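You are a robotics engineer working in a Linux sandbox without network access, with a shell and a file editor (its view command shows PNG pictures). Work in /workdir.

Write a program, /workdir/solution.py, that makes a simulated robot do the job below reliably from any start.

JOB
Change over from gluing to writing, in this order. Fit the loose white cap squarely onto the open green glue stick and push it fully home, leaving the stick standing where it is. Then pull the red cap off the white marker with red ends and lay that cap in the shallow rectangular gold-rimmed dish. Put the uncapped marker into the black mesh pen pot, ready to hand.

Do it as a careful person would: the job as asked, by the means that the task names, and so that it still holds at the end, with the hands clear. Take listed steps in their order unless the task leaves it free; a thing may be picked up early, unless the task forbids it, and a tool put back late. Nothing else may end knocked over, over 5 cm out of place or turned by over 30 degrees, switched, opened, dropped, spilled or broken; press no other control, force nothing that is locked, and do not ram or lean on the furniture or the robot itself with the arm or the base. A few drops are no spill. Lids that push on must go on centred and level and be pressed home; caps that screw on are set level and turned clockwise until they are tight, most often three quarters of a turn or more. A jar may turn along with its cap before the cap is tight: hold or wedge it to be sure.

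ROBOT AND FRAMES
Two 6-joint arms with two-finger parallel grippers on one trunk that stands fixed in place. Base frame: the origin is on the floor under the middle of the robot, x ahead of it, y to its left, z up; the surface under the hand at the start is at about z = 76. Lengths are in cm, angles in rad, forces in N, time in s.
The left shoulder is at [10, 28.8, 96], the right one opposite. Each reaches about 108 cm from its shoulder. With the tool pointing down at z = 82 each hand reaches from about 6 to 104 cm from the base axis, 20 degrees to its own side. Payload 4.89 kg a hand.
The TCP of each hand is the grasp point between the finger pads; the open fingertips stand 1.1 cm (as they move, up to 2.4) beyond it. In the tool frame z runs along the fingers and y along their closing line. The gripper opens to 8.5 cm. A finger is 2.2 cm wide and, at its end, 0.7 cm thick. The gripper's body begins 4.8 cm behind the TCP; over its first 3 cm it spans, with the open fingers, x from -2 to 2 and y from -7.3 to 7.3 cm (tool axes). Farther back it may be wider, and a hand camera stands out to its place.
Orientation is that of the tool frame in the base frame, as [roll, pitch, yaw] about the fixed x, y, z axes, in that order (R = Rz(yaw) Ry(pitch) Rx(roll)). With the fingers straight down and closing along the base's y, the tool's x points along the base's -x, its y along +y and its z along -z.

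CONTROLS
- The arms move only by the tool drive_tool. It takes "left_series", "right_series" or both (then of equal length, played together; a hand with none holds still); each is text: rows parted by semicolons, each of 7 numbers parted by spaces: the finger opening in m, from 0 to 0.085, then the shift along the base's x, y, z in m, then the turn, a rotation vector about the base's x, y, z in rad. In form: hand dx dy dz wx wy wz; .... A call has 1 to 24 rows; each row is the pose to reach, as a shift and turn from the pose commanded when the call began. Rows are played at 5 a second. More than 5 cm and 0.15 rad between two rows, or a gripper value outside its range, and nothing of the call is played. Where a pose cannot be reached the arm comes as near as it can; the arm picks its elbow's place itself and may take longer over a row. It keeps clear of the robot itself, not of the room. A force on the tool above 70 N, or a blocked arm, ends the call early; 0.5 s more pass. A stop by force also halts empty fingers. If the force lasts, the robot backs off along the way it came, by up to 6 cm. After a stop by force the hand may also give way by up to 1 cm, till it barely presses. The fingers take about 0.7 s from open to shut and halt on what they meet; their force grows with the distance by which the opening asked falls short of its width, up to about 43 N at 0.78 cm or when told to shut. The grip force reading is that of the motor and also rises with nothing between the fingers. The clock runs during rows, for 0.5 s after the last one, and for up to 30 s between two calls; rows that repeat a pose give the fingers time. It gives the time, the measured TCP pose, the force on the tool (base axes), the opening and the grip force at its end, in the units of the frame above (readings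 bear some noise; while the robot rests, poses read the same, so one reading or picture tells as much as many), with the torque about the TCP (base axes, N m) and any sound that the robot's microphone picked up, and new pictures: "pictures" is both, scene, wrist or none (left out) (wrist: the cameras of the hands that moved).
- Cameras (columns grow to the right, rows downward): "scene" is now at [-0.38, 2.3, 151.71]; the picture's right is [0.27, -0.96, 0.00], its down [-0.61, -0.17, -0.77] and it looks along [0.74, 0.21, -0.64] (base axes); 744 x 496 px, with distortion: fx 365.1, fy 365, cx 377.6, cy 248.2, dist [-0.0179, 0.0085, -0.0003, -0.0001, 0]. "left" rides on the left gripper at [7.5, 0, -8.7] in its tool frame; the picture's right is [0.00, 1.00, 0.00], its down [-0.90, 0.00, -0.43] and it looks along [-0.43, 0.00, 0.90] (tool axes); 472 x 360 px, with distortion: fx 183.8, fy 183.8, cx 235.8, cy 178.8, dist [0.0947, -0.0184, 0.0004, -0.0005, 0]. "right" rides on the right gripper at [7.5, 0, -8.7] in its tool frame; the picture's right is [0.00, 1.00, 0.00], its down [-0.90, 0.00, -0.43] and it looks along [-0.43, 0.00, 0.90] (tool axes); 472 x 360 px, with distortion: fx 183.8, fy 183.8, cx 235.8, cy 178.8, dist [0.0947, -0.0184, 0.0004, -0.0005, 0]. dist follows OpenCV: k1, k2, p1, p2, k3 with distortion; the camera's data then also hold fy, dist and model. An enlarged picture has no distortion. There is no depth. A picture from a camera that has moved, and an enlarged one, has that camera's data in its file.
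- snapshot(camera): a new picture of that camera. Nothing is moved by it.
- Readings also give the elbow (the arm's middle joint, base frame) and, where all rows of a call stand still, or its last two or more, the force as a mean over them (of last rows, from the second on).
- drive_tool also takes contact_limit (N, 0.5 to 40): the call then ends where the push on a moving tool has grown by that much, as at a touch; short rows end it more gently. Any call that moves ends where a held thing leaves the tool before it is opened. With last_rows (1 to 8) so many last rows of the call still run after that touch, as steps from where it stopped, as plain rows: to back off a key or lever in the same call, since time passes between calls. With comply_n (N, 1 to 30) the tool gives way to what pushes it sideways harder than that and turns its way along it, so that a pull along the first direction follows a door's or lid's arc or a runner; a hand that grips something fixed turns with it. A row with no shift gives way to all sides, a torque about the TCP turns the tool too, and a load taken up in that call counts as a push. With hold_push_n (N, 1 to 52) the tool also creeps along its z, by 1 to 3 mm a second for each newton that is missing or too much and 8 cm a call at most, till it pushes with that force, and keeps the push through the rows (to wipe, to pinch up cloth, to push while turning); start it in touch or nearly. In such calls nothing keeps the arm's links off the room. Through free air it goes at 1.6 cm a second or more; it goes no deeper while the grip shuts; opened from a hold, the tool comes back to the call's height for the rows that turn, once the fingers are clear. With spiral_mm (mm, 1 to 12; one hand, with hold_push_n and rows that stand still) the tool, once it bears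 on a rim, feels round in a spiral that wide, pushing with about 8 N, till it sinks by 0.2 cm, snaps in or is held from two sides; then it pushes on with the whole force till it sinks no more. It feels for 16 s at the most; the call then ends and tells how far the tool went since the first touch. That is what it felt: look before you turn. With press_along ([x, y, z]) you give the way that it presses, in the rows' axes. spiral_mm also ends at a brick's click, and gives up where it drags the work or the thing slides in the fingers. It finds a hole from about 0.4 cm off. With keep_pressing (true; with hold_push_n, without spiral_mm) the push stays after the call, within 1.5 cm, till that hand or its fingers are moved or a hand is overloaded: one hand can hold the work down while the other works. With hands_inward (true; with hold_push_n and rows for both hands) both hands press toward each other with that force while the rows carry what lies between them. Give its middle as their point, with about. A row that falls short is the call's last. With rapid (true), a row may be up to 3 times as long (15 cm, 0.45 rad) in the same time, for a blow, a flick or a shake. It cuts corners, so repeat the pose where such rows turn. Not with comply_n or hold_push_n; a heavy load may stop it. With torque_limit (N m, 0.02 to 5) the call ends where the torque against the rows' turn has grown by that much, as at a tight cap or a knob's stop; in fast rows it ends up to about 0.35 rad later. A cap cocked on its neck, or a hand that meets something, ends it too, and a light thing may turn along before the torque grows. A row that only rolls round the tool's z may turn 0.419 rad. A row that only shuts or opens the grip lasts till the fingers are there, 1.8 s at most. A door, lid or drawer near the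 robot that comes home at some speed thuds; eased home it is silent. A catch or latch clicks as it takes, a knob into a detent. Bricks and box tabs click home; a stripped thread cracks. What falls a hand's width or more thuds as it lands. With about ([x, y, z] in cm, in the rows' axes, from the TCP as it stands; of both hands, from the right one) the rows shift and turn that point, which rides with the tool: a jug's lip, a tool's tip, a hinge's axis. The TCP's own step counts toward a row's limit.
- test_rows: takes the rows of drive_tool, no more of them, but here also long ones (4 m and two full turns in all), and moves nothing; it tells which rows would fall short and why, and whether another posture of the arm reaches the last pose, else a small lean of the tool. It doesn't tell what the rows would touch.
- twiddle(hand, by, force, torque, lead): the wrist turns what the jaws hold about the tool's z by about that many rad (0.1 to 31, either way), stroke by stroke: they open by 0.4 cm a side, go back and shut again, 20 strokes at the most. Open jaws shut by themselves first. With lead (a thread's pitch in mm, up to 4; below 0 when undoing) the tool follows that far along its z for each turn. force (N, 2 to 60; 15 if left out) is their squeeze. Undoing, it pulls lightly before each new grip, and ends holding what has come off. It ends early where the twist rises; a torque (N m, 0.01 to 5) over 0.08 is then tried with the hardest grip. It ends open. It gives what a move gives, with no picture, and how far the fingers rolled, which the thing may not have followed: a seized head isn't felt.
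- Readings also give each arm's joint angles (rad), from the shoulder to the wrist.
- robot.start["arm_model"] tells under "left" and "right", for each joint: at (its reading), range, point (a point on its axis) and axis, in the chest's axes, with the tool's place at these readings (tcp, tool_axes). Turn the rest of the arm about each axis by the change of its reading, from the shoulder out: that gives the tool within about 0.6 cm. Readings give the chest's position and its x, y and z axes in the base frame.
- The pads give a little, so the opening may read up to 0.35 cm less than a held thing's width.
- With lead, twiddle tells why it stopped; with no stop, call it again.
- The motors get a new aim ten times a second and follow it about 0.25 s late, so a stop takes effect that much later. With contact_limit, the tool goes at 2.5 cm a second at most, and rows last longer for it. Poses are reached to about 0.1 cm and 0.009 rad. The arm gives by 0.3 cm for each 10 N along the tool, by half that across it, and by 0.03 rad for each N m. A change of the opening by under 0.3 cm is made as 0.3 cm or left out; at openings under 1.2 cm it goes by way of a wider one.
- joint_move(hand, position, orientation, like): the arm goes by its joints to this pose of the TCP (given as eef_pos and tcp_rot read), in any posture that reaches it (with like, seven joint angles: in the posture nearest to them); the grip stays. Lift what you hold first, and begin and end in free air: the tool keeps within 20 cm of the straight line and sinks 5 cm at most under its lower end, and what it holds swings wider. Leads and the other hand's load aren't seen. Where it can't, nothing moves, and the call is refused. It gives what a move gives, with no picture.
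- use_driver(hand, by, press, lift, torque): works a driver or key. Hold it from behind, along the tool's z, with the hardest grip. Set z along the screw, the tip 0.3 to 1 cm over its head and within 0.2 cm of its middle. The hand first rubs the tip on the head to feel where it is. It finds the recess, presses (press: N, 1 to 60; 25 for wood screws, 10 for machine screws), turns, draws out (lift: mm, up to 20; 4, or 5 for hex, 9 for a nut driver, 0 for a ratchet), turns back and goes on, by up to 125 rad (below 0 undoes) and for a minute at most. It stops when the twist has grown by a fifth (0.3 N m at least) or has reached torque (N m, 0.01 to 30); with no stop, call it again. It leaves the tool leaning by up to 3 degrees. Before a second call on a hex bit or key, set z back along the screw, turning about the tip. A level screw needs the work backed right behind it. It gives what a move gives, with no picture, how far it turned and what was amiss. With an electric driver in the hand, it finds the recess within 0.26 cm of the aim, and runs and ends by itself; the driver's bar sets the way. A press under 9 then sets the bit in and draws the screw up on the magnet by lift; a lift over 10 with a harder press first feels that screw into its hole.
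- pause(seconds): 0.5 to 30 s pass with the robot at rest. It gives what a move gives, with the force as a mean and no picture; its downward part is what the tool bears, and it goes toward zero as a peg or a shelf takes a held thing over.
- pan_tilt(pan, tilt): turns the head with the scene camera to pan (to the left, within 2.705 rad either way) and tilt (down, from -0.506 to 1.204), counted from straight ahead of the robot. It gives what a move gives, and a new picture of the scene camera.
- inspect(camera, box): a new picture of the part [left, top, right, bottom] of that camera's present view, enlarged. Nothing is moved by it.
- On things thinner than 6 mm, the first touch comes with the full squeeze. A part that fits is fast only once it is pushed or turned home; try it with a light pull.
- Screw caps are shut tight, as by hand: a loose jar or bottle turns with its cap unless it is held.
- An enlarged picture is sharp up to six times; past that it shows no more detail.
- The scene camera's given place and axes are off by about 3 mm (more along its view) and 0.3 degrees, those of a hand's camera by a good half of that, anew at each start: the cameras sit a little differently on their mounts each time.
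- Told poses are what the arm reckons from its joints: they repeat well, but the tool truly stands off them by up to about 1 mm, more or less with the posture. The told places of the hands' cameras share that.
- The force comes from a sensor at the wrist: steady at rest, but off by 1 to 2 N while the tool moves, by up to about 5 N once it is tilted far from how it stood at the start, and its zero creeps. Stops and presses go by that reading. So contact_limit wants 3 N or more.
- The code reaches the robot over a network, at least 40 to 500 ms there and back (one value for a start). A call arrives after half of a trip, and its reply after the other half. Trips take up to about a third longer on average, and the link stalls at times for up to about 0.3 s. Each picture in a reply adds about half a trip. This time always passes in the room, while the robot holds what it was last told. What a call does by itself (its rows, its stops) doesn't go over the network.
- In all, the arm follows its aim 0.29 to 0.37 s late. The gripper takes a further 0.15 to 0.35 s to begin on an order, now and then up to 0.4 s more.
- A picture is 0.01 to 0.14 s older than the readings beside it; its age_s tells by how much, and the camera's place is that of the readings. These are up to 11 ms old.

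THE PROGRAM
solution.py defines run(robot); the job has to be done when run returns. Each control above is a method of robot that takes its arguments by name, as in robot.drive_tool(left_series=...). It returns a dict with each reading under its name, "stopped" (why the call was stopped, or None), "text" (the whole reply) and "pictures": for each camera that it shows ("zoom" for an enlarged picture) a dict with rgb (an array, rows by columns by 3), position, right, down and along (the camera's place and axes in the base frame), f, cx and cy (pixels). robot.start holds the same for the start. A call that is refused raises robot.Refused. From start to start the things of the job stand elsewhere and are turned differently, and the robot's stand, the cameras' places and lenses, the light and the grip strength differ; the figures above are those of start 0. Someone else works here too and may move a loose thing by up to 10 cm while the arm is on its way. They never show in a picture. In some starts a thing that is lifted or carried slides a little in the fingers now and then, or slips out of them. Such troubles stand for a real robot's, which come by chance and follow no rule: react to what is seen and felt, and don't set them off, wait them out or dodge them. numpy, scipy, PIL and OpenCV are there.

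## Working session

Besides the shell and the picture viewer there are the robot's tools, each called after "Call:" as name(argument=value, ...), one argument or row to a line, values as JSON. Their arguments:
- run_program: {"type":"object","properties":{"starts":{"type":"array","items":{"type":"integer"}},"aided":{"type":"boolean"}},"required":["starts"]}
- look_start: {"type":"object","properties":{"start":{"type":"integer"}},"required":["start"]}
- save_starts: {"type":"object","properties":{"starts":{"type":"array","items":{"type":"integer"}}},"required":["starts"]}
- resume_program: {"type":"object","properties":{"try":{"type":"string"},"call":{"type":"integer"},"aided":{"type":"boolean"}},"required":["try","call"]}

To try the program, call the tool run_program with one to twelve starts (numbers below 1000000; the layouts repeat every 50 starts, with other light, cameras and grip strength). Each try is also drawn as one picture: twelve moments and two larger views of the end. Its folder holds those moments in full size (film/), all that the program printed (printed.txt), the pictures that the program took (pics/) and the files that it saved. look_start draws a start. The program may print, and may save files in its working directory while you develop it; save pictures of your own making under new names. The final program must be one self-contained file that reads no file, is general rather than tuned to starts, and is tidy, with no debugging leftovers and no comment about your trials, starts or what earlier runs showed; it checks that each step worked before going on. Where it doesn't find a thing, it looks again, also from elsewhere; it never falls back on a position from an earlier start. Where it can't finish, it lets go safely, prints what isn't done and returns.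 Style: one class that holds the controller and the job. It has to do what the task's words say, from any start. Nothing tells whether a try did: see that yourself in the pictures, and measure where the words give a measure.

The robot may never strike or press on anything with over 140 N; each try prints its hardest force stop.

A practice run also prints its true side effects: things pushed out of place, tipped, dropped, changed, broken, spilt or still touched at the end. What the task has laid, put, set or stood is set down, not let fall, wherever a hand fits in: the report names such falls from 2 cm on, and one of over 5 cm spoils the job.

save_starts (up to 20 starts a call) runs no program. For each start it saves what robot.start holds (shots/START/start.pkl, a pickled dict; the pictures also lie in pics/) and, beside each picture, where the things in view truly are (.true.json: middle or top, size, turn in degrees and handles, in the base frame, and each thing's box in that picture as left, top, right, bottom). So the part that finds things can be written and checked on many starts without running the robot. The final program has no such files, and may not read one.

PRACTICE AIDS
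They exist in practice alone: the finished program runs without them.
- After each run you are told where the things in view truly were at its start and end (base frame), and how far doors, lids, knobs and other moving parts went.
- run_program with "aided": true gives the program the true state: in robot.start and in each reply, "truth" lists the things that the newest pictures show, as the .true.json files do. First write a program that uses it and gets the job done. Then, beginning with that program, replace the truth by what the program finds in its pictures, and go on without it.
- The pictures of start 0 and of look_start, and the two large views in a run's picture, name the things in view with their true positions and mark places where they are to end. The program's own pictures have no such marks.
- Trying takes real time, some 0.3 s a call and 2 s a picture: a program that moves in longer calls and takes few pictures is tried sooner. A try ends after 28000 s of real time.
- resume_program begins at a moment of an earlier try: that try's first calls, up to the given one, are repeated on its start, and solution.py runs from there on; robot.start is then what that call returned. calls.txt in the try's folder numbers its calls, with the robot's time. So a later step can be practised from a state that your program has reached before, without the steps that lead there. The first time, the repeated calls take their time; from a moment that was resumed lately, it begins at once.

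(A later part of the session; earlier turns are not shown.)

```bash
cd /workdir && grep -vE "measure (capped stick|pot|dish|marker|bare marker|stick) scene|REJECT notruth|q 0.00 s 0" runs/056_start226/log.txt | cut -c1-150 | awk '$1<100 || ($1>255 && $1<470)'
```

```text
 11    9 measure lid scene q 0.97 s 35 z [0. 0. 1.]  notruth
 13   18 measure lid left q 0.98 s 42 z [0. 0. 1.]  [-0.02 -0.1   0.05] tilt 0
 16   28 take left lid w 2.57 F 28.1 [ 0.07 -0.   -0.05] tilt 0
 19   32 hold left lid moved 0.85 q -0.08 s 1 err [-0.15  0.33 -1.83] tilt 0
 19   32 TROUBLE the lid has slid in the fingers
 24   45     stopped in row 12 (left hand): the force on the tool changed by as much as was asked; the 
 35   55 measure lid scene q 0.97 s 24 z [-0.5  -0.87  0.  ]  notruth
 38   68 measure lid left q 0.70 s 28 z [-0.86  0.51  0.  ]  [-0.1   0.24  0.  ] tilt 89
 43   83 measure lid right q 0.91 s 24 z [0.52 0.85 0.  ]  [-0.05  0.01  0.  ] tilt 89
 43   83 TROUBLE there is no room for a hand
 53   96 measure lid scene q 0.96 s 24 z [-0.5  -0.86  0.  ]  notruth
 56  105 measure lid left q 0.70 s 27 z [-0.85  0.52  0.  ]  [-0.15  0.23  0.  ] tilt 89
 61  120 measure lid right q 0.92 s 24 z [0.52 0.85 0.  ]  [-0.05  0.06  0.  ] tilt 89
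 61  120 TROUBLE there is no room for a hand
 71  134 measure lid scene q 0.97 s 24 z [-0.5  -0.86  0.  ]  notruth
 74  143 measure lid left q 0.84 s 26 z [-0.52 -0.85  0.  ]  [-0.19 -0.02  0.  ] tilt 89
 77  153 take left lid w 2.65 F 27.9 [ 0.01 -0.12 -0.  ] tilt 89
 81  166     stopped in row 9 (left hand): the force on the tool changed by as much as was asked; the c
 85  173 measure lid left q 0.99 s 43 z [0. 0. 1.]  [-0.08 -0.03  0.05] tilt 0
 88  184 take left lid w 2.57 F 27.5 [ 0.05 -0.14 -0.05] tilt 0
 91  188 hold left lid moved 0.02 q 0.79 s 8 err [ 0.06 -0.04 -0.01] tilt 0
 91  188 aim 0.89 0.00 lid [ 0.06 -0.04 -0.01] tilt 0 stick [-0.1  -0.08  0.05] tilt 0 off [ -0.56   0.26 -12.64]
 93  189 hold left lid moved 0.07 q 0.82 s 9 err [ 0.07 -0.13 -0.03] tilt 0
 93  189 aim 0.91 0.00 lid [ 0.07 -0.13 -0.03] tilt 0 stick [-0.09 -0.1   0.05] tilt 0 off [  0.04   0.02 -12.62]
 95  196     stopped in row 15 (left hand): the force on the tool changed by as much as was asked; the 
 95  196 touch 0.13 [0.2, -1.1, 1.0]
 96  198      heard: snap
 96  198 pushed -0.04 [-2.5, -0.7, 23.4] [66.0, 9.7, 84.0] [66.0, 9.7, 80.1]
 99  202 measure capped stick left q 0.96 s 95 z [0. 0. 1.]  [-0.03 -0.07  0.05] tilt 0
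259  501 measure pencil scene q 0.82 s 152 z [ 1.   -0.03  0.  ]  notruth
260  501 measure cap scene q 0.81 s 126 z [ 0.79 -0.62  0.  ]  notruth
263  511 measure pencil right q 0.81 s 124 z [ 1.   -0.04  0.  ]  [-0.16 -0.2  -0.02] tilt 0
266  520 take right pencil w 0.74 F 27.6 [-0.16 -0.09 -0.02] tilt 1
267  522     stopped in row 8 (right hand): the held thing left the tool; the commanded pose is now the
267  522 TROUBLE the pencil slipped out of the fingers
281  540 measure pencil scene q 0.43 s 136 z [ 1.   -0.01  0.  ]  notruth
282  540 measure cap scene q 0.82 s 126 z [ 0.79 -0.62  0.  ]  notruth
285  552 measure pencil right q 0.80 s 125 z [ 1.   -0.02  0.  ]  [ 0.04  0.02 -0.02] tilt 36
289  568 take right pencil w 0.66 F 27.1 [ 0.04 -0.02 -0.02] tilt 23
291  570 hold right pencil moved 0.00 q 0.50 (0.00 0.30) [-6.56 -0.   -1.03] ang 61.4 err [ 0.07 -0.07 -0.05] tilt 23
291  570 meeting [56.  6. 93.] [ 0.7  -0.72 -0.  ]
293  574 hold right pencil moved 1.20 q 0.82 (0.00 -1.20) [-6.65  0.   -0.68] ang 71.8 err [ 0.02 -0.08  1.18] tilt 23
298  586 take left pencil w 0.74 F 28.0 [ 0.09 -0.16  1.13] tilt 25
299  586 hold left pencil moved 2.55 q 1.00 (-0.05 2.55) [ 0.24 -0.    1.33] ang 9.6 err [ 0.05 -0.13 -0.36] tilt 25
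303  596 TROUBLE there is no room for a hand
306  601 slope 10.823051341118996 24.98691713494061
319  623 measure pencil scene q 0.88 s 143 z [ 0.52 -0.85  0.  ]  notruth
320  623 measure cap scene q 0.81 s 126 z [ 0.79 -0.62  0.  ]  notruth
323  634 measure pencil right q 0.86 s 132 z [ 0.51 -0.86  0.  ]  [-0.18  0.05 -0.02] tilt 0
326  645 take right pencil w 0.74 F 27.9 [-0.02  0.08 -0.02] tilt 2
328  647 hold right pencil moved 0.00 q 0.97 (-0.05 0.10) [-8.45  0.    2.07] ang 90.2 err [-0.07  0.03  0.02] tilt 2
328  647 meeting [56.  6. 93.] [ 0.7  -0.72 -0.  ]
330  650 hold right pencil moved 0.00 q 0.97 (-0.10 0.10) [-8.45  0.    2.07] ang 90.2 err [-0.1   0.05 -0.04] tilt 1
334  661 take left pencil w 0.74 F 27.7 [-0.11  0.05 -0.03] tilt 1
335  661 hold left pencil moved 0.00 q 1.00 (0.00 0.00) [0.22 0.   1.19] ang 20.1 err [-0.11  0.05 -0.03] tilt 1
341  673 hold left pencil moved 0.70 q 1.00 (0.00 0.70) [0.24 0.   1.19] ang 17.3 err [-0.07  0.04 -0.05] tilt 19
343  676 measure cap left q 0.77 s 128 z [ 0.77 -0.63  0.  ]  [ 0.01 -0.13  0.  ] tilt 90
345  678 thread cap [ 0.01 -0.13  0.  ] tilt 90 pencil [-0.04  0.04  0.01] tilt 16 [-0.3, 0.6, 0.3]
347  681 thread cap [-1.59  1.27  0.1 ] tilt 90 pencil [-0.1   0.08 -0.14] tilt 15 [-1.1, 0.4, 1.2]
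349  684 nose 0.70
351  687 hold left pencil moved 0.00 q 1.00 (0.05 -0.15) [0.24 0.   1.19] ang 17.3 err [-0.08  0.06 -0.07] tilt 15
353  689 measure cap left q 0.81 s 125 z [ 0.83 -0.56  0.  ]  [ 0.02 -0.13  0.  ] tilt 90
355  692 thread cap [ 0.02 -0.13  0.  ] tilt 90 pencil [-0.1  -0.01 -0.12] tilt 19 [-0.4, 0.6, 0.6]
357  695 thread cap [-2.38  1.47  0.  ] tilt 90 pencil [-0.09  0.13 -0.23] tilt 18 [-0.7, 0.6, 0.4]
359  699 nose 0.60
361  701 hold left pencil moved 0.35 q 1.00 (0.00 -0.35) [0.23 0.   1.19] ang 18.7 err [-0.05  0.05  0.02] tilt 18
363  704 measure cap left q 0.83 s 125 z [ 0.88 -0.47  0.  ]  [ 0.05 -0.1   0.  ] tilt 90
365  706 hold left pencil moved 0.00 q 1.00 (0.05 0.00) [0.23 0.   1.19] ang 18.7 err [-0.08 -0.05 -0.01] tilt 19
367  709 measure cap left q 0.85 s 124 z [ 0.9  -0.43  0.  ]  [ 0.09 -0.01  0.  ] tilt 90
368  710 short 1.97
368  710 TROUBLE the left arm falls short
374  724     stopped in row 5 (left hand): the held thing left the tool; the commanded pose is now the 
374  724 TROUBLE the pencil slipped out of the fingers
403  739 measure pencil scene q 0.90 s 146 z [ 0.87 -0.49  0.  ]  notruth
404  739 measure cap scene q 0.82 s 121 z [ 0.91 -0.42  0.  ]  notruth
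407  763 measure pencil left q 0.71 s 136 z [ 0.87 -0.49  0.  ]  [-0.06  0.18 -0.02] tilt 0
410  772 take left pencil w 0.7 F 27.8 [-0.08  0.05 -0.02] tilt 3
414  782     stopped in row 10 (left hand): the force on the tool changed by as much as was asked; the 
421  800 measure pencil right q 0.81 s 120 z [ 0.87 -0.49  0.  ]  [-0.18 -0.15 -0.02] tilt 0
424  810 take right pencil w 0.7 F 28.1 [-0.09  0.03 -0.02] tilt 1
426  812 hold right pencil moved 0.00 q 0.95 (-0.05 0.15) [-8.56 -0.    2.07] ang 90.1 err [-0.13  0.03  0.01] tilt 1
426  812 meeting [56.  6. 93.] [ 0.7  -0.72 -0.  ]
428  815 hold right pencil moved 0.00 q 0.97 (-0.05 0.10) [-8.56 -0.    2.07] ang 90.1 err [-0.11  0.08 -0.04] tilt 1
432  826 take left pencil w 0.7 F 27.9 [-0.08  0.11 -0.05] tilt 2
433  826 hold left pencil moved 0.00 q 1.00 (0.00 0.00) [0.19 0.   1.27] ang 20.1 err [-0.08  0.11 -0.05] tilt 2
437  835 slope 0.18352560127466888 49.70917973709628
441  849 hold left pencil moved 0.00 q 1.00 (0.00 0.15) [0.19 0.   1.27] ang 20.1 err [-0.12  0.04  0.1 ] tilt 19
443  852 measure cap left q 0.82 s 126 z [ 0.88 -0.47  0.  ]  [-0.03 -0.06  0.  ] tilt 90
445  854 thread cap [-0.03 -0.06  0.  ] tilt 90 pencil [-0.1  -0.01  0.06] tilt 19 [-0.5, 0.0, 0.7]
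447  858 thread cap [-2.53  1.24  0.  ] tilt 90 pencil [-0.11  0.05  0.01] tilt 19 [-0.6, 0.0, 1.6]
449  861 nose 0.60
451  863 hold left pencil moved 0.00 q 1.00 (0.00 0.00) [0.19 0.   1.27] ang 20.1 err [-0.09  0.02  0.03] tilt 19
453  866 measure cap left q 0.89 s 123 z [ 0.92 -0.39  0.  ]  [ 0.04 -0.07  0.  ] tilt 90
455  868 hold left pencil moved 0.00 q 1.00 (0.00 -0.05) [0.19 0.   1.27] ang 20.1 err [-0.15  0.07 -0.03] tilt 11
457  871 measure cap left q 0.82 s 120 z [ 0.92 -0.4   0.  ]  [ 0.02 -0.09  0.  ] tilt 90
459  873 thread cap [ 0.02 -0.09  0.  ] tilt 90 pencil [-0.1   0.02 -0.01] tilt 11 [-0.2, 0.5, 0.4]
461  876 thread cap [-2.18  1.11  0.  ] tilt 90 pencil [-0.15  0.06 -0.22] tilt 10 [-0.6, -0.4, 0.7]
463  880 nose 0.70
465  881 hold left pencil moved 0.00 q 1.00 (0.00 -0.30) [0.19 0.   1.27] ang 20.1 err [-0.13  0.02 -0.18] tilt 10
467  884 measure cap left q 0.83 s 125 z [ 0.86 -0.5   0.  ]  [ 0.02 -0.12  0.  ] tilt 90
468  886     stopped in row 6 (left hand): the held thing left the tool; the commanded pose is now the 
468  886 TROUBLE the pencil slipped out of the fingers
```

```bash
cd /workdir && ls && wc -l src/*.py && cat mk.sh final.sh && mkdir -p old/src_v9 && cp src/*.py old/src_v9/
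```

```text
__pycache__
e1.py
e2.py
e3.py
e4.py
e5.py
ed.py
final.sh
lg.sh
lib0.py
mk.sh
mont.py
off.py
old
ov.py
p1.py
p2.py
pics
rs.sh
runs
shots
show.sh
sm.sh
solution.py
src
start0
t1.py
t10.py
t11.py
t12.py
t13.py
t14.py
t15.py
t16.py
t17.py
t18.py
t19.py
t2.py
t20.py
t21.py
t22.py
t23.py
t24.py
t25.py
t26.py
t27.py
t28.py
t29.py
t3.py
t30.py
t31.py
t32.py
t33.py
t34.py
t35.py
t36.py
t37.py
t38.py
t39.py
t4.py
t40.py
t41.py
t42.py
t43.py
t44.py
t46.py
t47.py
t48.py
t49.py
t5.py
t50.py
t51.py
t52.py
t53.py
t54.py
t55.py
t56.py
t57.py
t58.py
t59.py
t6.py
t7.py
t8.py
t9.py
tab.py
tru.py
v
   176 src/a_head.py
   261 src/b_motion.py
   347 src/c_vision.py
   139 src/d_grip.py
    67 src/d_rod.py
    69 src/e6.py
    34 src/e7.py
    78 src/e8.py
    10 src/e8b.py
    12 src/e9.py
   101 src/e_glue.py
   469 src/f_marker.py
    27 src/g_run.py
     6 src/t_ex.py
     3 src/t_mk.py
     2 src/t_run.py
    18 src/t_tip.py
   108 src/x_dev.py
     6 src/z_resume.py
  1933 total
#!/bin/bash
cd /workdir/src; cat a_head.py b_motion.py c_vision.py d_grip.py e_glue.py f_marker.py "$@" x_dev.py > ../solution.py; python3 -m py_compile ../solution.py
#!/bin/bash
# the program without its development hooks
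cd /workdir/src; cat a_head.py b_motion.py c_vision.py d_grip.py e_glue.py f_marker.py g_run.py | grep -vE '^\s*self\.(log|keep|keep_pair|dev_\w+)\(' > ../solution.py
printf '\n\ndef run(robot):\n    Job(robot).run()\n' >> ../solution.py; python3 -m py_compile ../solution.py; grep -nE "log\(|keep\(|dev_|self\.T\b|self\.err" ../solution.py | grep -v np.log
```

```bash
cd /workdir && cat src/a_head.py src/b_motion.py
```

```text
import itertools
from collections import namedtuple

import cv2
import numpy as np
from scipy.spatial.transform import Rotation

X, Y, Z = np.eye(3)
ORIGIN = np.zeros(3), np.eye(3)
HANDS = ("left", "right")
OTHER = {"left": "right", "right": "left"}
INWARD = {"left": -1.0, "right": 1.0}
JOINTS = [0, 1, 3, 4, 5, 6]
CAMERA_AXES = ("right", "down", "along")

# Sizes in cm.
TABLE = 76.0
FINGERTIP = 2.35
FOREARM_R, WRIST_R = 6.0, 5.0
TRUNK_R, FOLDED = 28.0, 2.62  # a wrist nearer to the robot's axis, or an elbow bent more, may meet the robot itself
STICK_R, STICK_H, SEAT, CAPPED_H = 1.25, 8.3, 6.62, 9.35
LID_R, LID_H, LID_DOME = 1.3, 2.7, 0.22
MARKER_R, MARKER_L, TAIL_L, BARREL_END = 0.7, 12.2, 1.15, 9.55
CAP_R, CAP_BORE, CAP_L = 0.8, 0.6, 3.65
PENCIL_R, PENCIL_L, SHAFT = 0.38, 17.2, (2.35, 16.05)
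POT_R, POT_H, POT_FLOOR = 4.0, 9.8, 0.7
DISH_HALF, DISH_CORNER, DISH_RIM, DISH_FLOOR = np.array([5.6, 7.9]), 1.5, 78.0, 76.6
CLUTTER = 78.6  # the flat things on the craft mat are no higher than this
HOVER, PARKING = 12.0, 112.0
ATTEMPTS = 10

# The dish lies beyond the fingers' reach, so the marker, held by its tail, carries its loose cap there.
GAP = 1.12  # drawn out this far, the cap is off its seat and only hangs on the nose
THREADED = {"bare marker": MARKER_L - BARREL_END - GAP, "pencil": 2.8}  # how far a carrier's point goes into the cap
DEEP = 3.5  # how far past the dish's rim the nib goes where the arm allows
VIEWS = (-4.5, 5.5)  # the camera looks into the dish from this far to either side of that way

WOOD = np.array([0.15, -0.245])  # the table's red and blue over green, as logarithms


def unit(v):
    v = np.asarray(v, float)
    return v / np.linalg.norm(v)


def heading(angle, slope=0.0):
    """Unit vector at this azimuth that points down by slope."""
    return np.array([np.cos(angle) * np.cos(slope), np.sin(angle) * np.cos(slope), -np.sin(slope)])


def azimuth(v):
    return np.arctan2(v[1], v[0])


def turn(vector):
    return cv2.Rodrigues(np.asarray(vector, float))[0]


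def turn_between(start, end):
    return Rotation.from_matrix(end @ start.T).as_rotvec()


def frame(z, x):
    """Axes with this z and with x as near as may be to the given one."""
    z = unit(z)
    x = unit(x - z * np.dot(x, z))
    return np.column_stack([x, np.cross(z, x), z])


def compose(outer, inner):
    """A pose (place, axes) given within another, in the frame of that other."""
    return outer[0] + outer[1] @ inner[0], outer[1] @ inner[1]


def inverse(pose):
    return -pose[0] @ pose[1], pose[1].T


def at_height(xy, z):
    return np.array([xy[0], xy[1], z], float)


def steps(size, count):
    """Zero and so many steps to either side of it."""
    return size * np.arange(-count, count + 1)


def beads(start, end, radius, count):
    """Spheres (x, y, z, r) in a row."""
    return np.column_stack([np.linspace(start, end, count), np.full(count, radius)])


def project(picture, points):
    """Pixels of points in a camera's picture."""
    rays = np.atleast_2d(points) - picture["position"]
    flat = np.column_stack([rays @ picture["right"], rays @ picture["down"]])
    flat /= np.maximum(rays @ picture["along"], 1.0)[:, None]
    if picture.get("dist") is not None:
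        square = np.minimum((flat ** 2).sum(axis=1, keepdims=True), 3.0)
        flat *= 1 + picture["dist"][0] * square + picture["dist"][1] * square ** 2
    return flat * picture["f"] + [picture["cx"], picture["cy"]]


def circle(count):
    return np.array([heading(angle) for angle in np.linspace(0.01, 2 * np.pi + 0.01, count, endpoint=False)])


RING = circle(24)
Part = namedtuple("Part", "colour outline margin heights radii")
Kind = namedtuple("Kind", "parts radius length postures least_match least_evidence blurs borders",
                  defaults=(10, (0.1, 0.035), ()))
Lane = namedtuple("Lane", "hand nib radius entry way axes slope")


def drum(colour, start, end, radius, end_radius=None, margin=0.4):
    """A round part along a thing's z, with points on its outline and on a margin around it."""
    end_radius = end_radius or radius
    outline, wider = (np.vstack([(radius + m) * RING + (start - m) * Z, (end_radius + m) * RING + (end + m) * Z])
                      for m in (0, margin))
    return Part(colour, outline, wider, (start, end), (radius, end_radius))


def dish_rim(wider=0.0):
    """Points round the dish, in its own frame."""
    return np.sign(RING) * [*(DISH_HALF - DISH_CORNER), 0] + (DISH_CORNER + wider) * RING


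def strokes(segments):
    """Points about 0.25 cm apart on straight edges, and the edges' directions there."""
    rows = [[*point, *unit(end - start)] for start, end in np.array(segments)
            for point in np.linspace(start, end, 4 + int(np.linalg.norm(end - start) / 0.25))[1:-1]]
    return np.hsplit(np.array(rows), 2)


def pad_edges():
    """The edges of the open fingers' pads that a hand's camera sees, in the tool's frame."""
    tip, base, near, far, face, inner, outer = 0.91, -2.55, 1.01, -0.93, 4.24, 4.47, 5.03
    side = [(near, inner, tip), (near, outer, tip), (near, outer, base), (near, inner, base), (near, inner, tip)]
    rim = [(near, face, tip), (far, face, tip), (far, face, base)]
    one = np.array([*zip(side, side[1:]), *zip(rim, rim[1:])])
    return strokes([*one, *one * [1, -1, 1]])


def lying(radius, count=24):
    """Postures (height, axes) of a round thing on its side."""
    return [(TABLE + radius, frame(way, Z)) for way in circle(count)]


UPRIGHT = [(TABLE, np.eye(3))]
LID_POSTURES = UPRIGHT + [(TABLE + LID_H, frame(-Z, X))] + lying(LID_R, 12)
BODY = [drum("teal", 1.25, SEAT, STICK_R), drum("pale", 0, 1.25, STICK_R)]
TOP = [drum("pale", SEAT, 7.6, 1.0), drum("pale", 7.6, STICK_H - 0.1, 0.86)]
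BARREL = [drum("red", 0, TAIL_L, 0.6, 0.68), drum("pale", TAIL_L, BARREL_END, 0.68)]
NOSE = [drum("red", BARREL_END, 10.7, 0.53, margin=0), drum("red", 10.7, MARKER_L, 0.5, 0.08, margin=0)]
PENCIL = [drum("red", *SHAFT, 0.32), drum("pale", 1.0, SHAFT[0], 0.32, margin=0), drum("red", 0.1, 1.0, 0.32, margin=0)]
RED_ENDS = (TAIL_L, -1), (BARREL_END, 1)  # where along a rod its red has a border, and on which side the red is
KINDS = {
    "stick": Kind(BODY + TOP, STICK_R, STICK_H, UPRIGHT, 0.3),
    "capped stick": Kind(BODY + [drum("pale", SEAT, CAPPED_H - LID_DOME, LID_R)], LID_R, CAPPED_H, UPRIGHT, 0.3),
    "lid": Kind([drum("pale", 0, LID_H - LID_DOME, LID_R, margin=0.7), drum("grey", -0.01, 0, 1.0, margin=0)],
                LID_R, LID_H, UPRIGHT, 0.5),
    "marker": Kind([drum("red", BARREL_END, BARREL_END + CAP_L, 0.78)] + BARREL, CAP_R, BARREL_END + CAP_L,
                   lying(0.75), 0.4, borders=RED_ENDS),
    "bare marker": Kind(BARREL + NOSE, MARKER_R, MARKER_L, lying(MARKER_R), 0.4, borders=RED_ENDS),
    "pencil": Kind(PENCIL, PENCIL_R, PENCIL_L, lying(PENCIL_R, 72), 0.12, 70, borders=((1.0, -1), (SHAFT[1], -1))),
    "cap": Kind([drum("red", 0, CAP_L, CAP_R), drum("red", -0.01, 0, CAP_BORE, margin=0)],
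                CAP_R, CAP_L, lying(CAP_R), 0.5),
    "pot": Kind([drum("dark", 0, POT_H, POT_R, margin=2.5)], POT_R, POT_H, UPRIGHT, -0.1, 55, (0.4, 0.2)),
    "dish": Kind([Part("grey", dish_rim(-0.2), dish_rim(1.0), (), ())], 0.0, 0.0, [(DISH_RIM, np.eye(3))], 0.4, 55, (0.25, 0.1)),
}


class Trouble(Exception):
    """A step did not work."""


class Job:
    def __init__(self, robot):
        self.robot = robot
        self.last = robot.start
        self.opening = {hand: 8.5 for hand in HANDS}
        self.things = {}  # poses of the things that stand or lie free, by name
        self.held = {}  # for a hand: the name of what it holds and its pose in the tool's frame
        self.marker = "marker"  # its name, which changes when the cap comes off
        self.carrier = None  # the rod, hand and grip that bring the red cap to the dish
        self.cap_loose = False  # whether that cap is off the marker and not yet on its carrier
        self.pencil_place = None  # where the pencil belongs, while it is borrowed
        self.heard = ""
        pictures = robot.start["pictures"]
        self.grey = {camera: self.balance(picture) for camera, picture in pictures.items()}
        self.mounts = {hand: self.carried(pictures[hand], inverse(self.pose(hand))) for hand in HANDS}
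        self.mount_error = {hand: self.calibrate(hand, pictures[hand]) for hand in HANDS}
        self.head = pictures["scene"]
        model = robot.start["arm_model"]["right"]
        points = np.array(model["point"])[JOINTS]
        across = unit(model["axis"][1])
        self.limits = np.array(model["range"])[JOINTS]
        self.root = points[0] + np.round(robot.start["chest position"])
        self.upper = np.linalg.norm(np.cross(points[2] - points[1], across))
        self.fore = np.linalg.norm(np.cross(points[3] - points[2], across))
        self.fore_offset = (points[3] - points[0]) @ across
        self.offset = (points[4] - points[0]) @ across
        self.knuckle = abs((points[5] - points[4]) @ unit(model["axis"][5]))
        self.tool = (model["tcp"] - points[4]) @ unit(model["tool_axes"][2])

    # ---- kinematics: the left arm is the mirror image of the right one ----

    def chain(self, hand, q):
        """Tool pose and the points shoulder, elbow, wrist 1, 2 and 3 at joint angles q."""
        ahead, side = heading(q[0]), heading(q[0] + np.pi / 2)
        shoulder = self.root + self.fore_offset * side
        elbow = shoulder + self.upper * (np.sin(q[1]) * ahead + np.cos(q[1]) * Z)
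        wrist1 = elbow + self.fore * (np.sin(q[1] + q[2]) * ahead + np.cos(q[1] + q[2]) * Z)
        wrist2 = wrist1 + (self.offset - self.fore_offset) * side
        pitch = q[3] - q[1] - q[2]
        knuckle = np.cos(pitch) * ahead + np.sin(pitch) * Z
        z = np.sin(q[4]) * (np.sin(pitch) * ahead - np.cos(pitch) * Z) + np.cos(q[4]) * side
        x = -np.cos(q[5]) * knuckle - np.sin(q[5]) * np.cross(z, knuckle)
        wrist3 = wrist2 + self.knuckle * knuckle
        mirror = np.array([1.0, INWARD[hand], 1.0])
        points = np.array([shoulder, elbow, wrist1, wrist2, wrist3]) * mirror
        return (wrist3 + self.tool * z) * mirror, frame(z * mirror, x * mirror), points

    def solve(self, hand, p, R, bend=0.09):
        """Joint angles for a tool pose, with the elbow up and bent by at least bend; else None."""
        mirror = np.array([1.0, INWARD[hand], 1.0])
        z, x = R[:, 2] * mirror, R[:, 0] * mirror
        wrist3 = p * mirror - self.tool * z - self.root
        swing = azimuth(wrist3) - np.arcsin(min(1.0, self.offset / np.hypot(*wrist3[:2])))
        ahead, side = heading(swing), heading(swing + np.pi / 2)
        yaw = np.arccos(np.clip(z @ side, -1, 1))
        pitch = np.arctan2(z @ ahead, -z[2])
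        knuckle = np.cos(pitch) * ahead + np.sin(pitch) * Z
        wrist1 = wrist3 - self.knuckle * knuckle
        out, up = wrist1 @ ahead, wrist1[2]
        cosine = (out ** 2 + up ** 2 - self.upper ** 2 - self.fore ** 2) / (2 * self.upper * self.fore)
        cramped = np.sin(yaw) < 0.3 or np.hypot(*(wrist3 + self.root)[:2]) < TRUNK_R
        if cramped or not np.cos(FOLDED) < cosine <= np.cos(bend):
            return None
        elbow = np.arccos(cosine)
        lift = np.arctan2(out, up) - np.arctan2(self.fore * np.sin(elbow), self.upper + self.fore * cosine)
        roll = np.arctan2(-x @ np.cross(z, knuckle), -x @ knuckle)
        q = np.array([swing, lift, elbow, pitch + lift + elbow, yaw, roll])
        return q if np.all((q > self.limits[:, 0] + 0.02) & (q < self.limits[:, 1] - 0.02)) else None

    def pose(self, hand):
        angles = self.last[hand + "_tcp_rot"]
        return np.array(self.last[hand + "_eef_pos"]), Rotation.from_euler("xyz", angles).as_matrix()

    def joints(self, hand):
        return np.array(self.last[hand + "_joint angles"])[JOINTS]

    def shoulder(self, hand):
        return self.root * [1.0, INWARD[hand], 1.0]

    def outward(self, hand, point):
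        """Azimuth from this arm's shoulder to a point."""
        return azimuth(point - self.shoulder(hand))

    # ---- clearance ----

    def hand_spheres(self, hand, p, R, opening=None):
        half = (self.opening[hand] if opening is None else opening) / 2
        rows = [beads([0, 0, -11.5], [0, 0, -self.tool], 4.2, 6),
                beads([4.0, 0, -9.7], [8.0, 0, -9.7], 2.6, 3)]
        for s in (-1, 1):
            rows += [beads([x, s * (half + 0.45), 1.85], [x, s * (half + 0.7), -1.5], 0.55, 4) for x in (-0.6, 0.6)]
            rows += [beads([0, s * (half + 1.0), -3.0], [0, s * (4.7 + 0.22 * half), -6.6], 1.6, 4),
                     beads([0, 0, -6.8], [0, s * (4.4 + 0.22 * half), -7.5], 2.0, 4)]
        if hand in self.held:
            name, (foot, axes) = self.held[hand]
            rows.append(beads(foot + 0.5 * axes[:, 2], foot + KINDS[name].length * axes[:, 2],
                              KINDS[name].radius, 10))
        spheres = np.vstack(rows)
        return np.column_stack([spheres[:, :3] @ R.T + p, spheres[:, 3]])

    def arm_spheres(self, hand, q, opening=None):
        p, R, (shoulder, elbow, wrist1, wrist2, wrist3) = self.chain(hand, q)
        side = unit(wrist2 - wrist1)
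        return np.vstack([beads(shoulder + 13 * side, elbow + 13 * side, 7.0, 9),
                          beads(elbow, wrist1, FOREARM_R, 21),
                          beads(wrist1, wrist2, WRIST_R, 6),
                          beads(wrist2, wrist3, WRIST_R, 5),
                          self.hand_spheres(hand, p, R, opening)])

    def posts(self, skip):
        """The things on the table as upright cylinders (x, y, radius, top)."""
        rows = [[0, 0, 0, 0]]
        for name, (p, R) in self.things.items():
            if name not in skip:
                radius, length, lean = KINDS[name].radius, KINDS[name].length, np.hypot(*R[:2, 2])
                for x, y, z in np.linspace(p, p + length * R[:, 2], 2 + int(length * lean)):
                    rows.append([x, y, radius, z + radius * lean])
        return np.array(rows)

    def clearance(self, spheres, skip=(), floor=-100.0):
        """Least gap between spheres and the things on the table, and a floor at this height."""
        posts = self.posts(skip)
        aside = np.linalg.norm(spheres[:, None, :2] - posts[:, :2], axis=2) - posts[:, 2]
        above = spheres[:, None, 2] - posts[:, 3]
        gaps = np.hypot(np.maximum(aside, 0), np.maximum(above, 0)) + np.minimum(np.maximum(aside, above), 0)
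        return np.min(np.minimum(gaps.min(axis=1), spheres[:, 2] - floor) - spheres[:, 3])

    @staticmethod
    def apart(one, two):
        distance = np.linalg.norm(one[:, None, :3] - two[None, :, :3], axis=2)
        return np.min(distance - one[:, None, 3] - two[None, :, 3])

    # ---- motion ----

    def call(self, name, **arguments):
        reply = getattr(self.robot, name)(**arguments)
        if "left_eef_pos" in reply:
            self.last = reply
        self.heard += "".join(line for line in reply["text"].splitlines() if "heard" in line)
        return reply

    def play(self, paths, may_stop=False, **options):
        """Drive the hands through lists of poses, one pose a row."""
        total, done = max(len(path) for path in paths.values()), 0
        while done < total:
            base = {hand: self.pose(hand) for hand in paths}
            rows = []
            while len(rows) < 24 and done < total:
                row = {}
                for hand, path in paths.items():
                    p, R = path[min(done, len(path) - 1)]
                    row[hand] = [self.opening[hand] / 100, *(p - base[hand][0]) / 100, *turn_between(base[hand][1], R)]
                if max(np.linalg.norm(values[4:]) for values in row.values()) > 2.0:
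                    break
                rows.append(row)
                done += 1
            series = {hand + "_series": ";".join(" ".join("%.5f" % v for v in row[hand]) for row in rows)
                      for hand in paths}
            reply = self.call("drive_tool", pictures="none", **series, **options)
            for hand, (name, _) in list(self.held.items()):
                gone = "(%s hand): the held thing left" % hand in (reply["stopped"] or "")
                if gone or reply[hand + "_width"] < 0.8 * KINDS[name].radius:
                    del self.held[hand]
                    raise Trouble("the %s slipped out of the fingers" % name)
            if reply["stopped"]:
                if may_stop:
                    break
                raise Trouble(reply["stopped"])
            for hand in paths:
                missing = np.linalg.norm(self.pose(hand)[0] - base[hand][0] - 100 * np.array(rows[-1][hand][1:4]))
                self.log('short %.2f' % missing) if 'out of reach' in reply['text'] else 0
                if missing > 1.0 and hand + " hand out of reach" in reply["text"]:
                    raise Trouble("the %s arm falls short" % hand)
        return reply

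    @staticmethod
    def sample(curve, step=4.0, swivel=0.125):
        """Poses along curve(0..1), easing in and out, no farther apart than step and swivel."""
        marks = np.linspace(0, 1, 41)
        poses = [curve(u) for u in marks]
        cost = np.cumsum([0] + [max(np.linalg.norm(a[0] - b[0]) / step,
                                    np.linalg.norm(turn_between(a[1], b[1])) / swivel, 1e-6)
                                for a, b in zip(poses, poses[1:])])
        count = int(np.ceil(cost[-1])) + 2
        pace = np.minimum(1, np.minimum(np.arange(1, count + 1), np.arange(count, 0, -1)) / 2.5)
        return [curve(u) for u in np.interp(np.cumsum(pace) / pace.sum() * cost[-1], cost, marks)]

    def line(self, start, end, step=4.0, swivel=0.125):
        spin = turn_between(start[1], end[1])
        return self.sample(lambda u: (start[0] + u * (end[0] - start[0]), turn(u * spin) @ start[1]), step, swivel)

    def arc(self, hand, start, end, step=4.0, swivel=0.125):
        return self.sample(lambda u: self.chain(hand, start + u * (end - start))[:2], step, swivel)

    def move(self, hand, p, R=None, step=3.0, swivel=0.125, **options):
        now = self.pose(hand)
        return self.play({hand: self.line(now, (p, now[1] if R is None else R), step, swivel)}, **options)

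    def shift(self, hand, by, step=3.0, **options):
        return self.move(hand, self.pose(hand)[0] + by, step=step, **options)

    def fingers(self, hand, opening):
        self.opening[hand] = opening
        self.play({hand: [self.pose(hand)]}, may_stop=True)
        return self.last[hand + "_width"]

    def raised(self, hand, q, rise):
        """Joint angles with the tool higher by rise, drawn toward the shoulder as far as that takes."""
        p, R, _ = self.chain(hand, q)
        back = -heading(self.outward(hand, p))
        found = (self.solve(hand, p + rise * Z + draw * back, R, 0.3) for draw in range(0, 40, 3))
        return next((angles for angles in found if angles is not None), q)

    def travel(self, hand, p, R, step=4.0, swivel=0.125):
        """Go to a pose in free air by the joints, on a way that clears the things and the other arm."""
        start, goal = self.joints(hand), self.solve(hand, p, R)
        if goal is None:
            raise Trouble("a pose is out of the %s arm's reach" % hand)
        other = self.arm_spheres(OTHER[hand], self.joints(OTHER[hand]))

        def room(q):
            spheres = self.arm_spheres(hand, q)
            return min(self.clearance(spheres, floor=TABLE + 3), self.apart(spheres, other))

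        def least_room(way):
            return min(room(q) for a, b in zip(way, way[1:])
                       for q in np.linspace(a, b, 3 + int(np.abs(b - a).max() / 0.08)))

        if room(goal) < 0:
            raise Trouble("something is in the %s arm's way" % hand)
        ways = [[start, goal]]
        for rise in (6, 14, 24):
            first, second = self.raised(hand, start, rise), self.raised(hand, goal, rise)
            ways += [[start, first, goal], [start, second, goal], [start, first, second, goal]]
        for inward in (0.2, 0.45):
            aside = np.array([inward, 0, 0, 0, 0, 0])
            ways.append([start, self.raised(hand, start, 10) - aside, self.raised(hand, goal, 10) - aside, goal])
        needed = min(2.5, room(start) - 0.2, room(goal) - 0.2)
        way = next((way for way in ways if least_room(way) >= needed), None)
        if way is None:
            way = max(ways, key=least_room)
            if least_room(way) < min(needed, 0.5):
                raise Trouble("there is no clear way for the %s arm" % hand)
        path = [pose for a, b in zip(way, way[1:]) for pose in self.arc(hand, a, b, step, swivel)]
        self.play({hand: path[:-1] + [(p, R)]})

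    def park(self, hand):
        spot = np.array([36.0, -66.0 * INWARD[hand], PARKING])
        if np.linalg.norm(self.pose(hand)[0] - spot) > 2:
            self.travel(hand, spot, frame(-Z, -X))

    def rise(self, hand):
        if self.pose(hand)[0][2] < PARKING - HOVER:
            self.move(hand, *self.chain(hand, self.raised(hand, self.joints(hand), HOVER))[:2], step=2.0)

    def withdraw(self, hand):
        """Take an empty hand back the way its fingers point, and out of the way."""
        p, R = self.pose(hand)
        if p[2] < PARKING - 1:
            self.move(hand, p - 6 * R[:, 2], step=2.0)
        self.park(hand)
```

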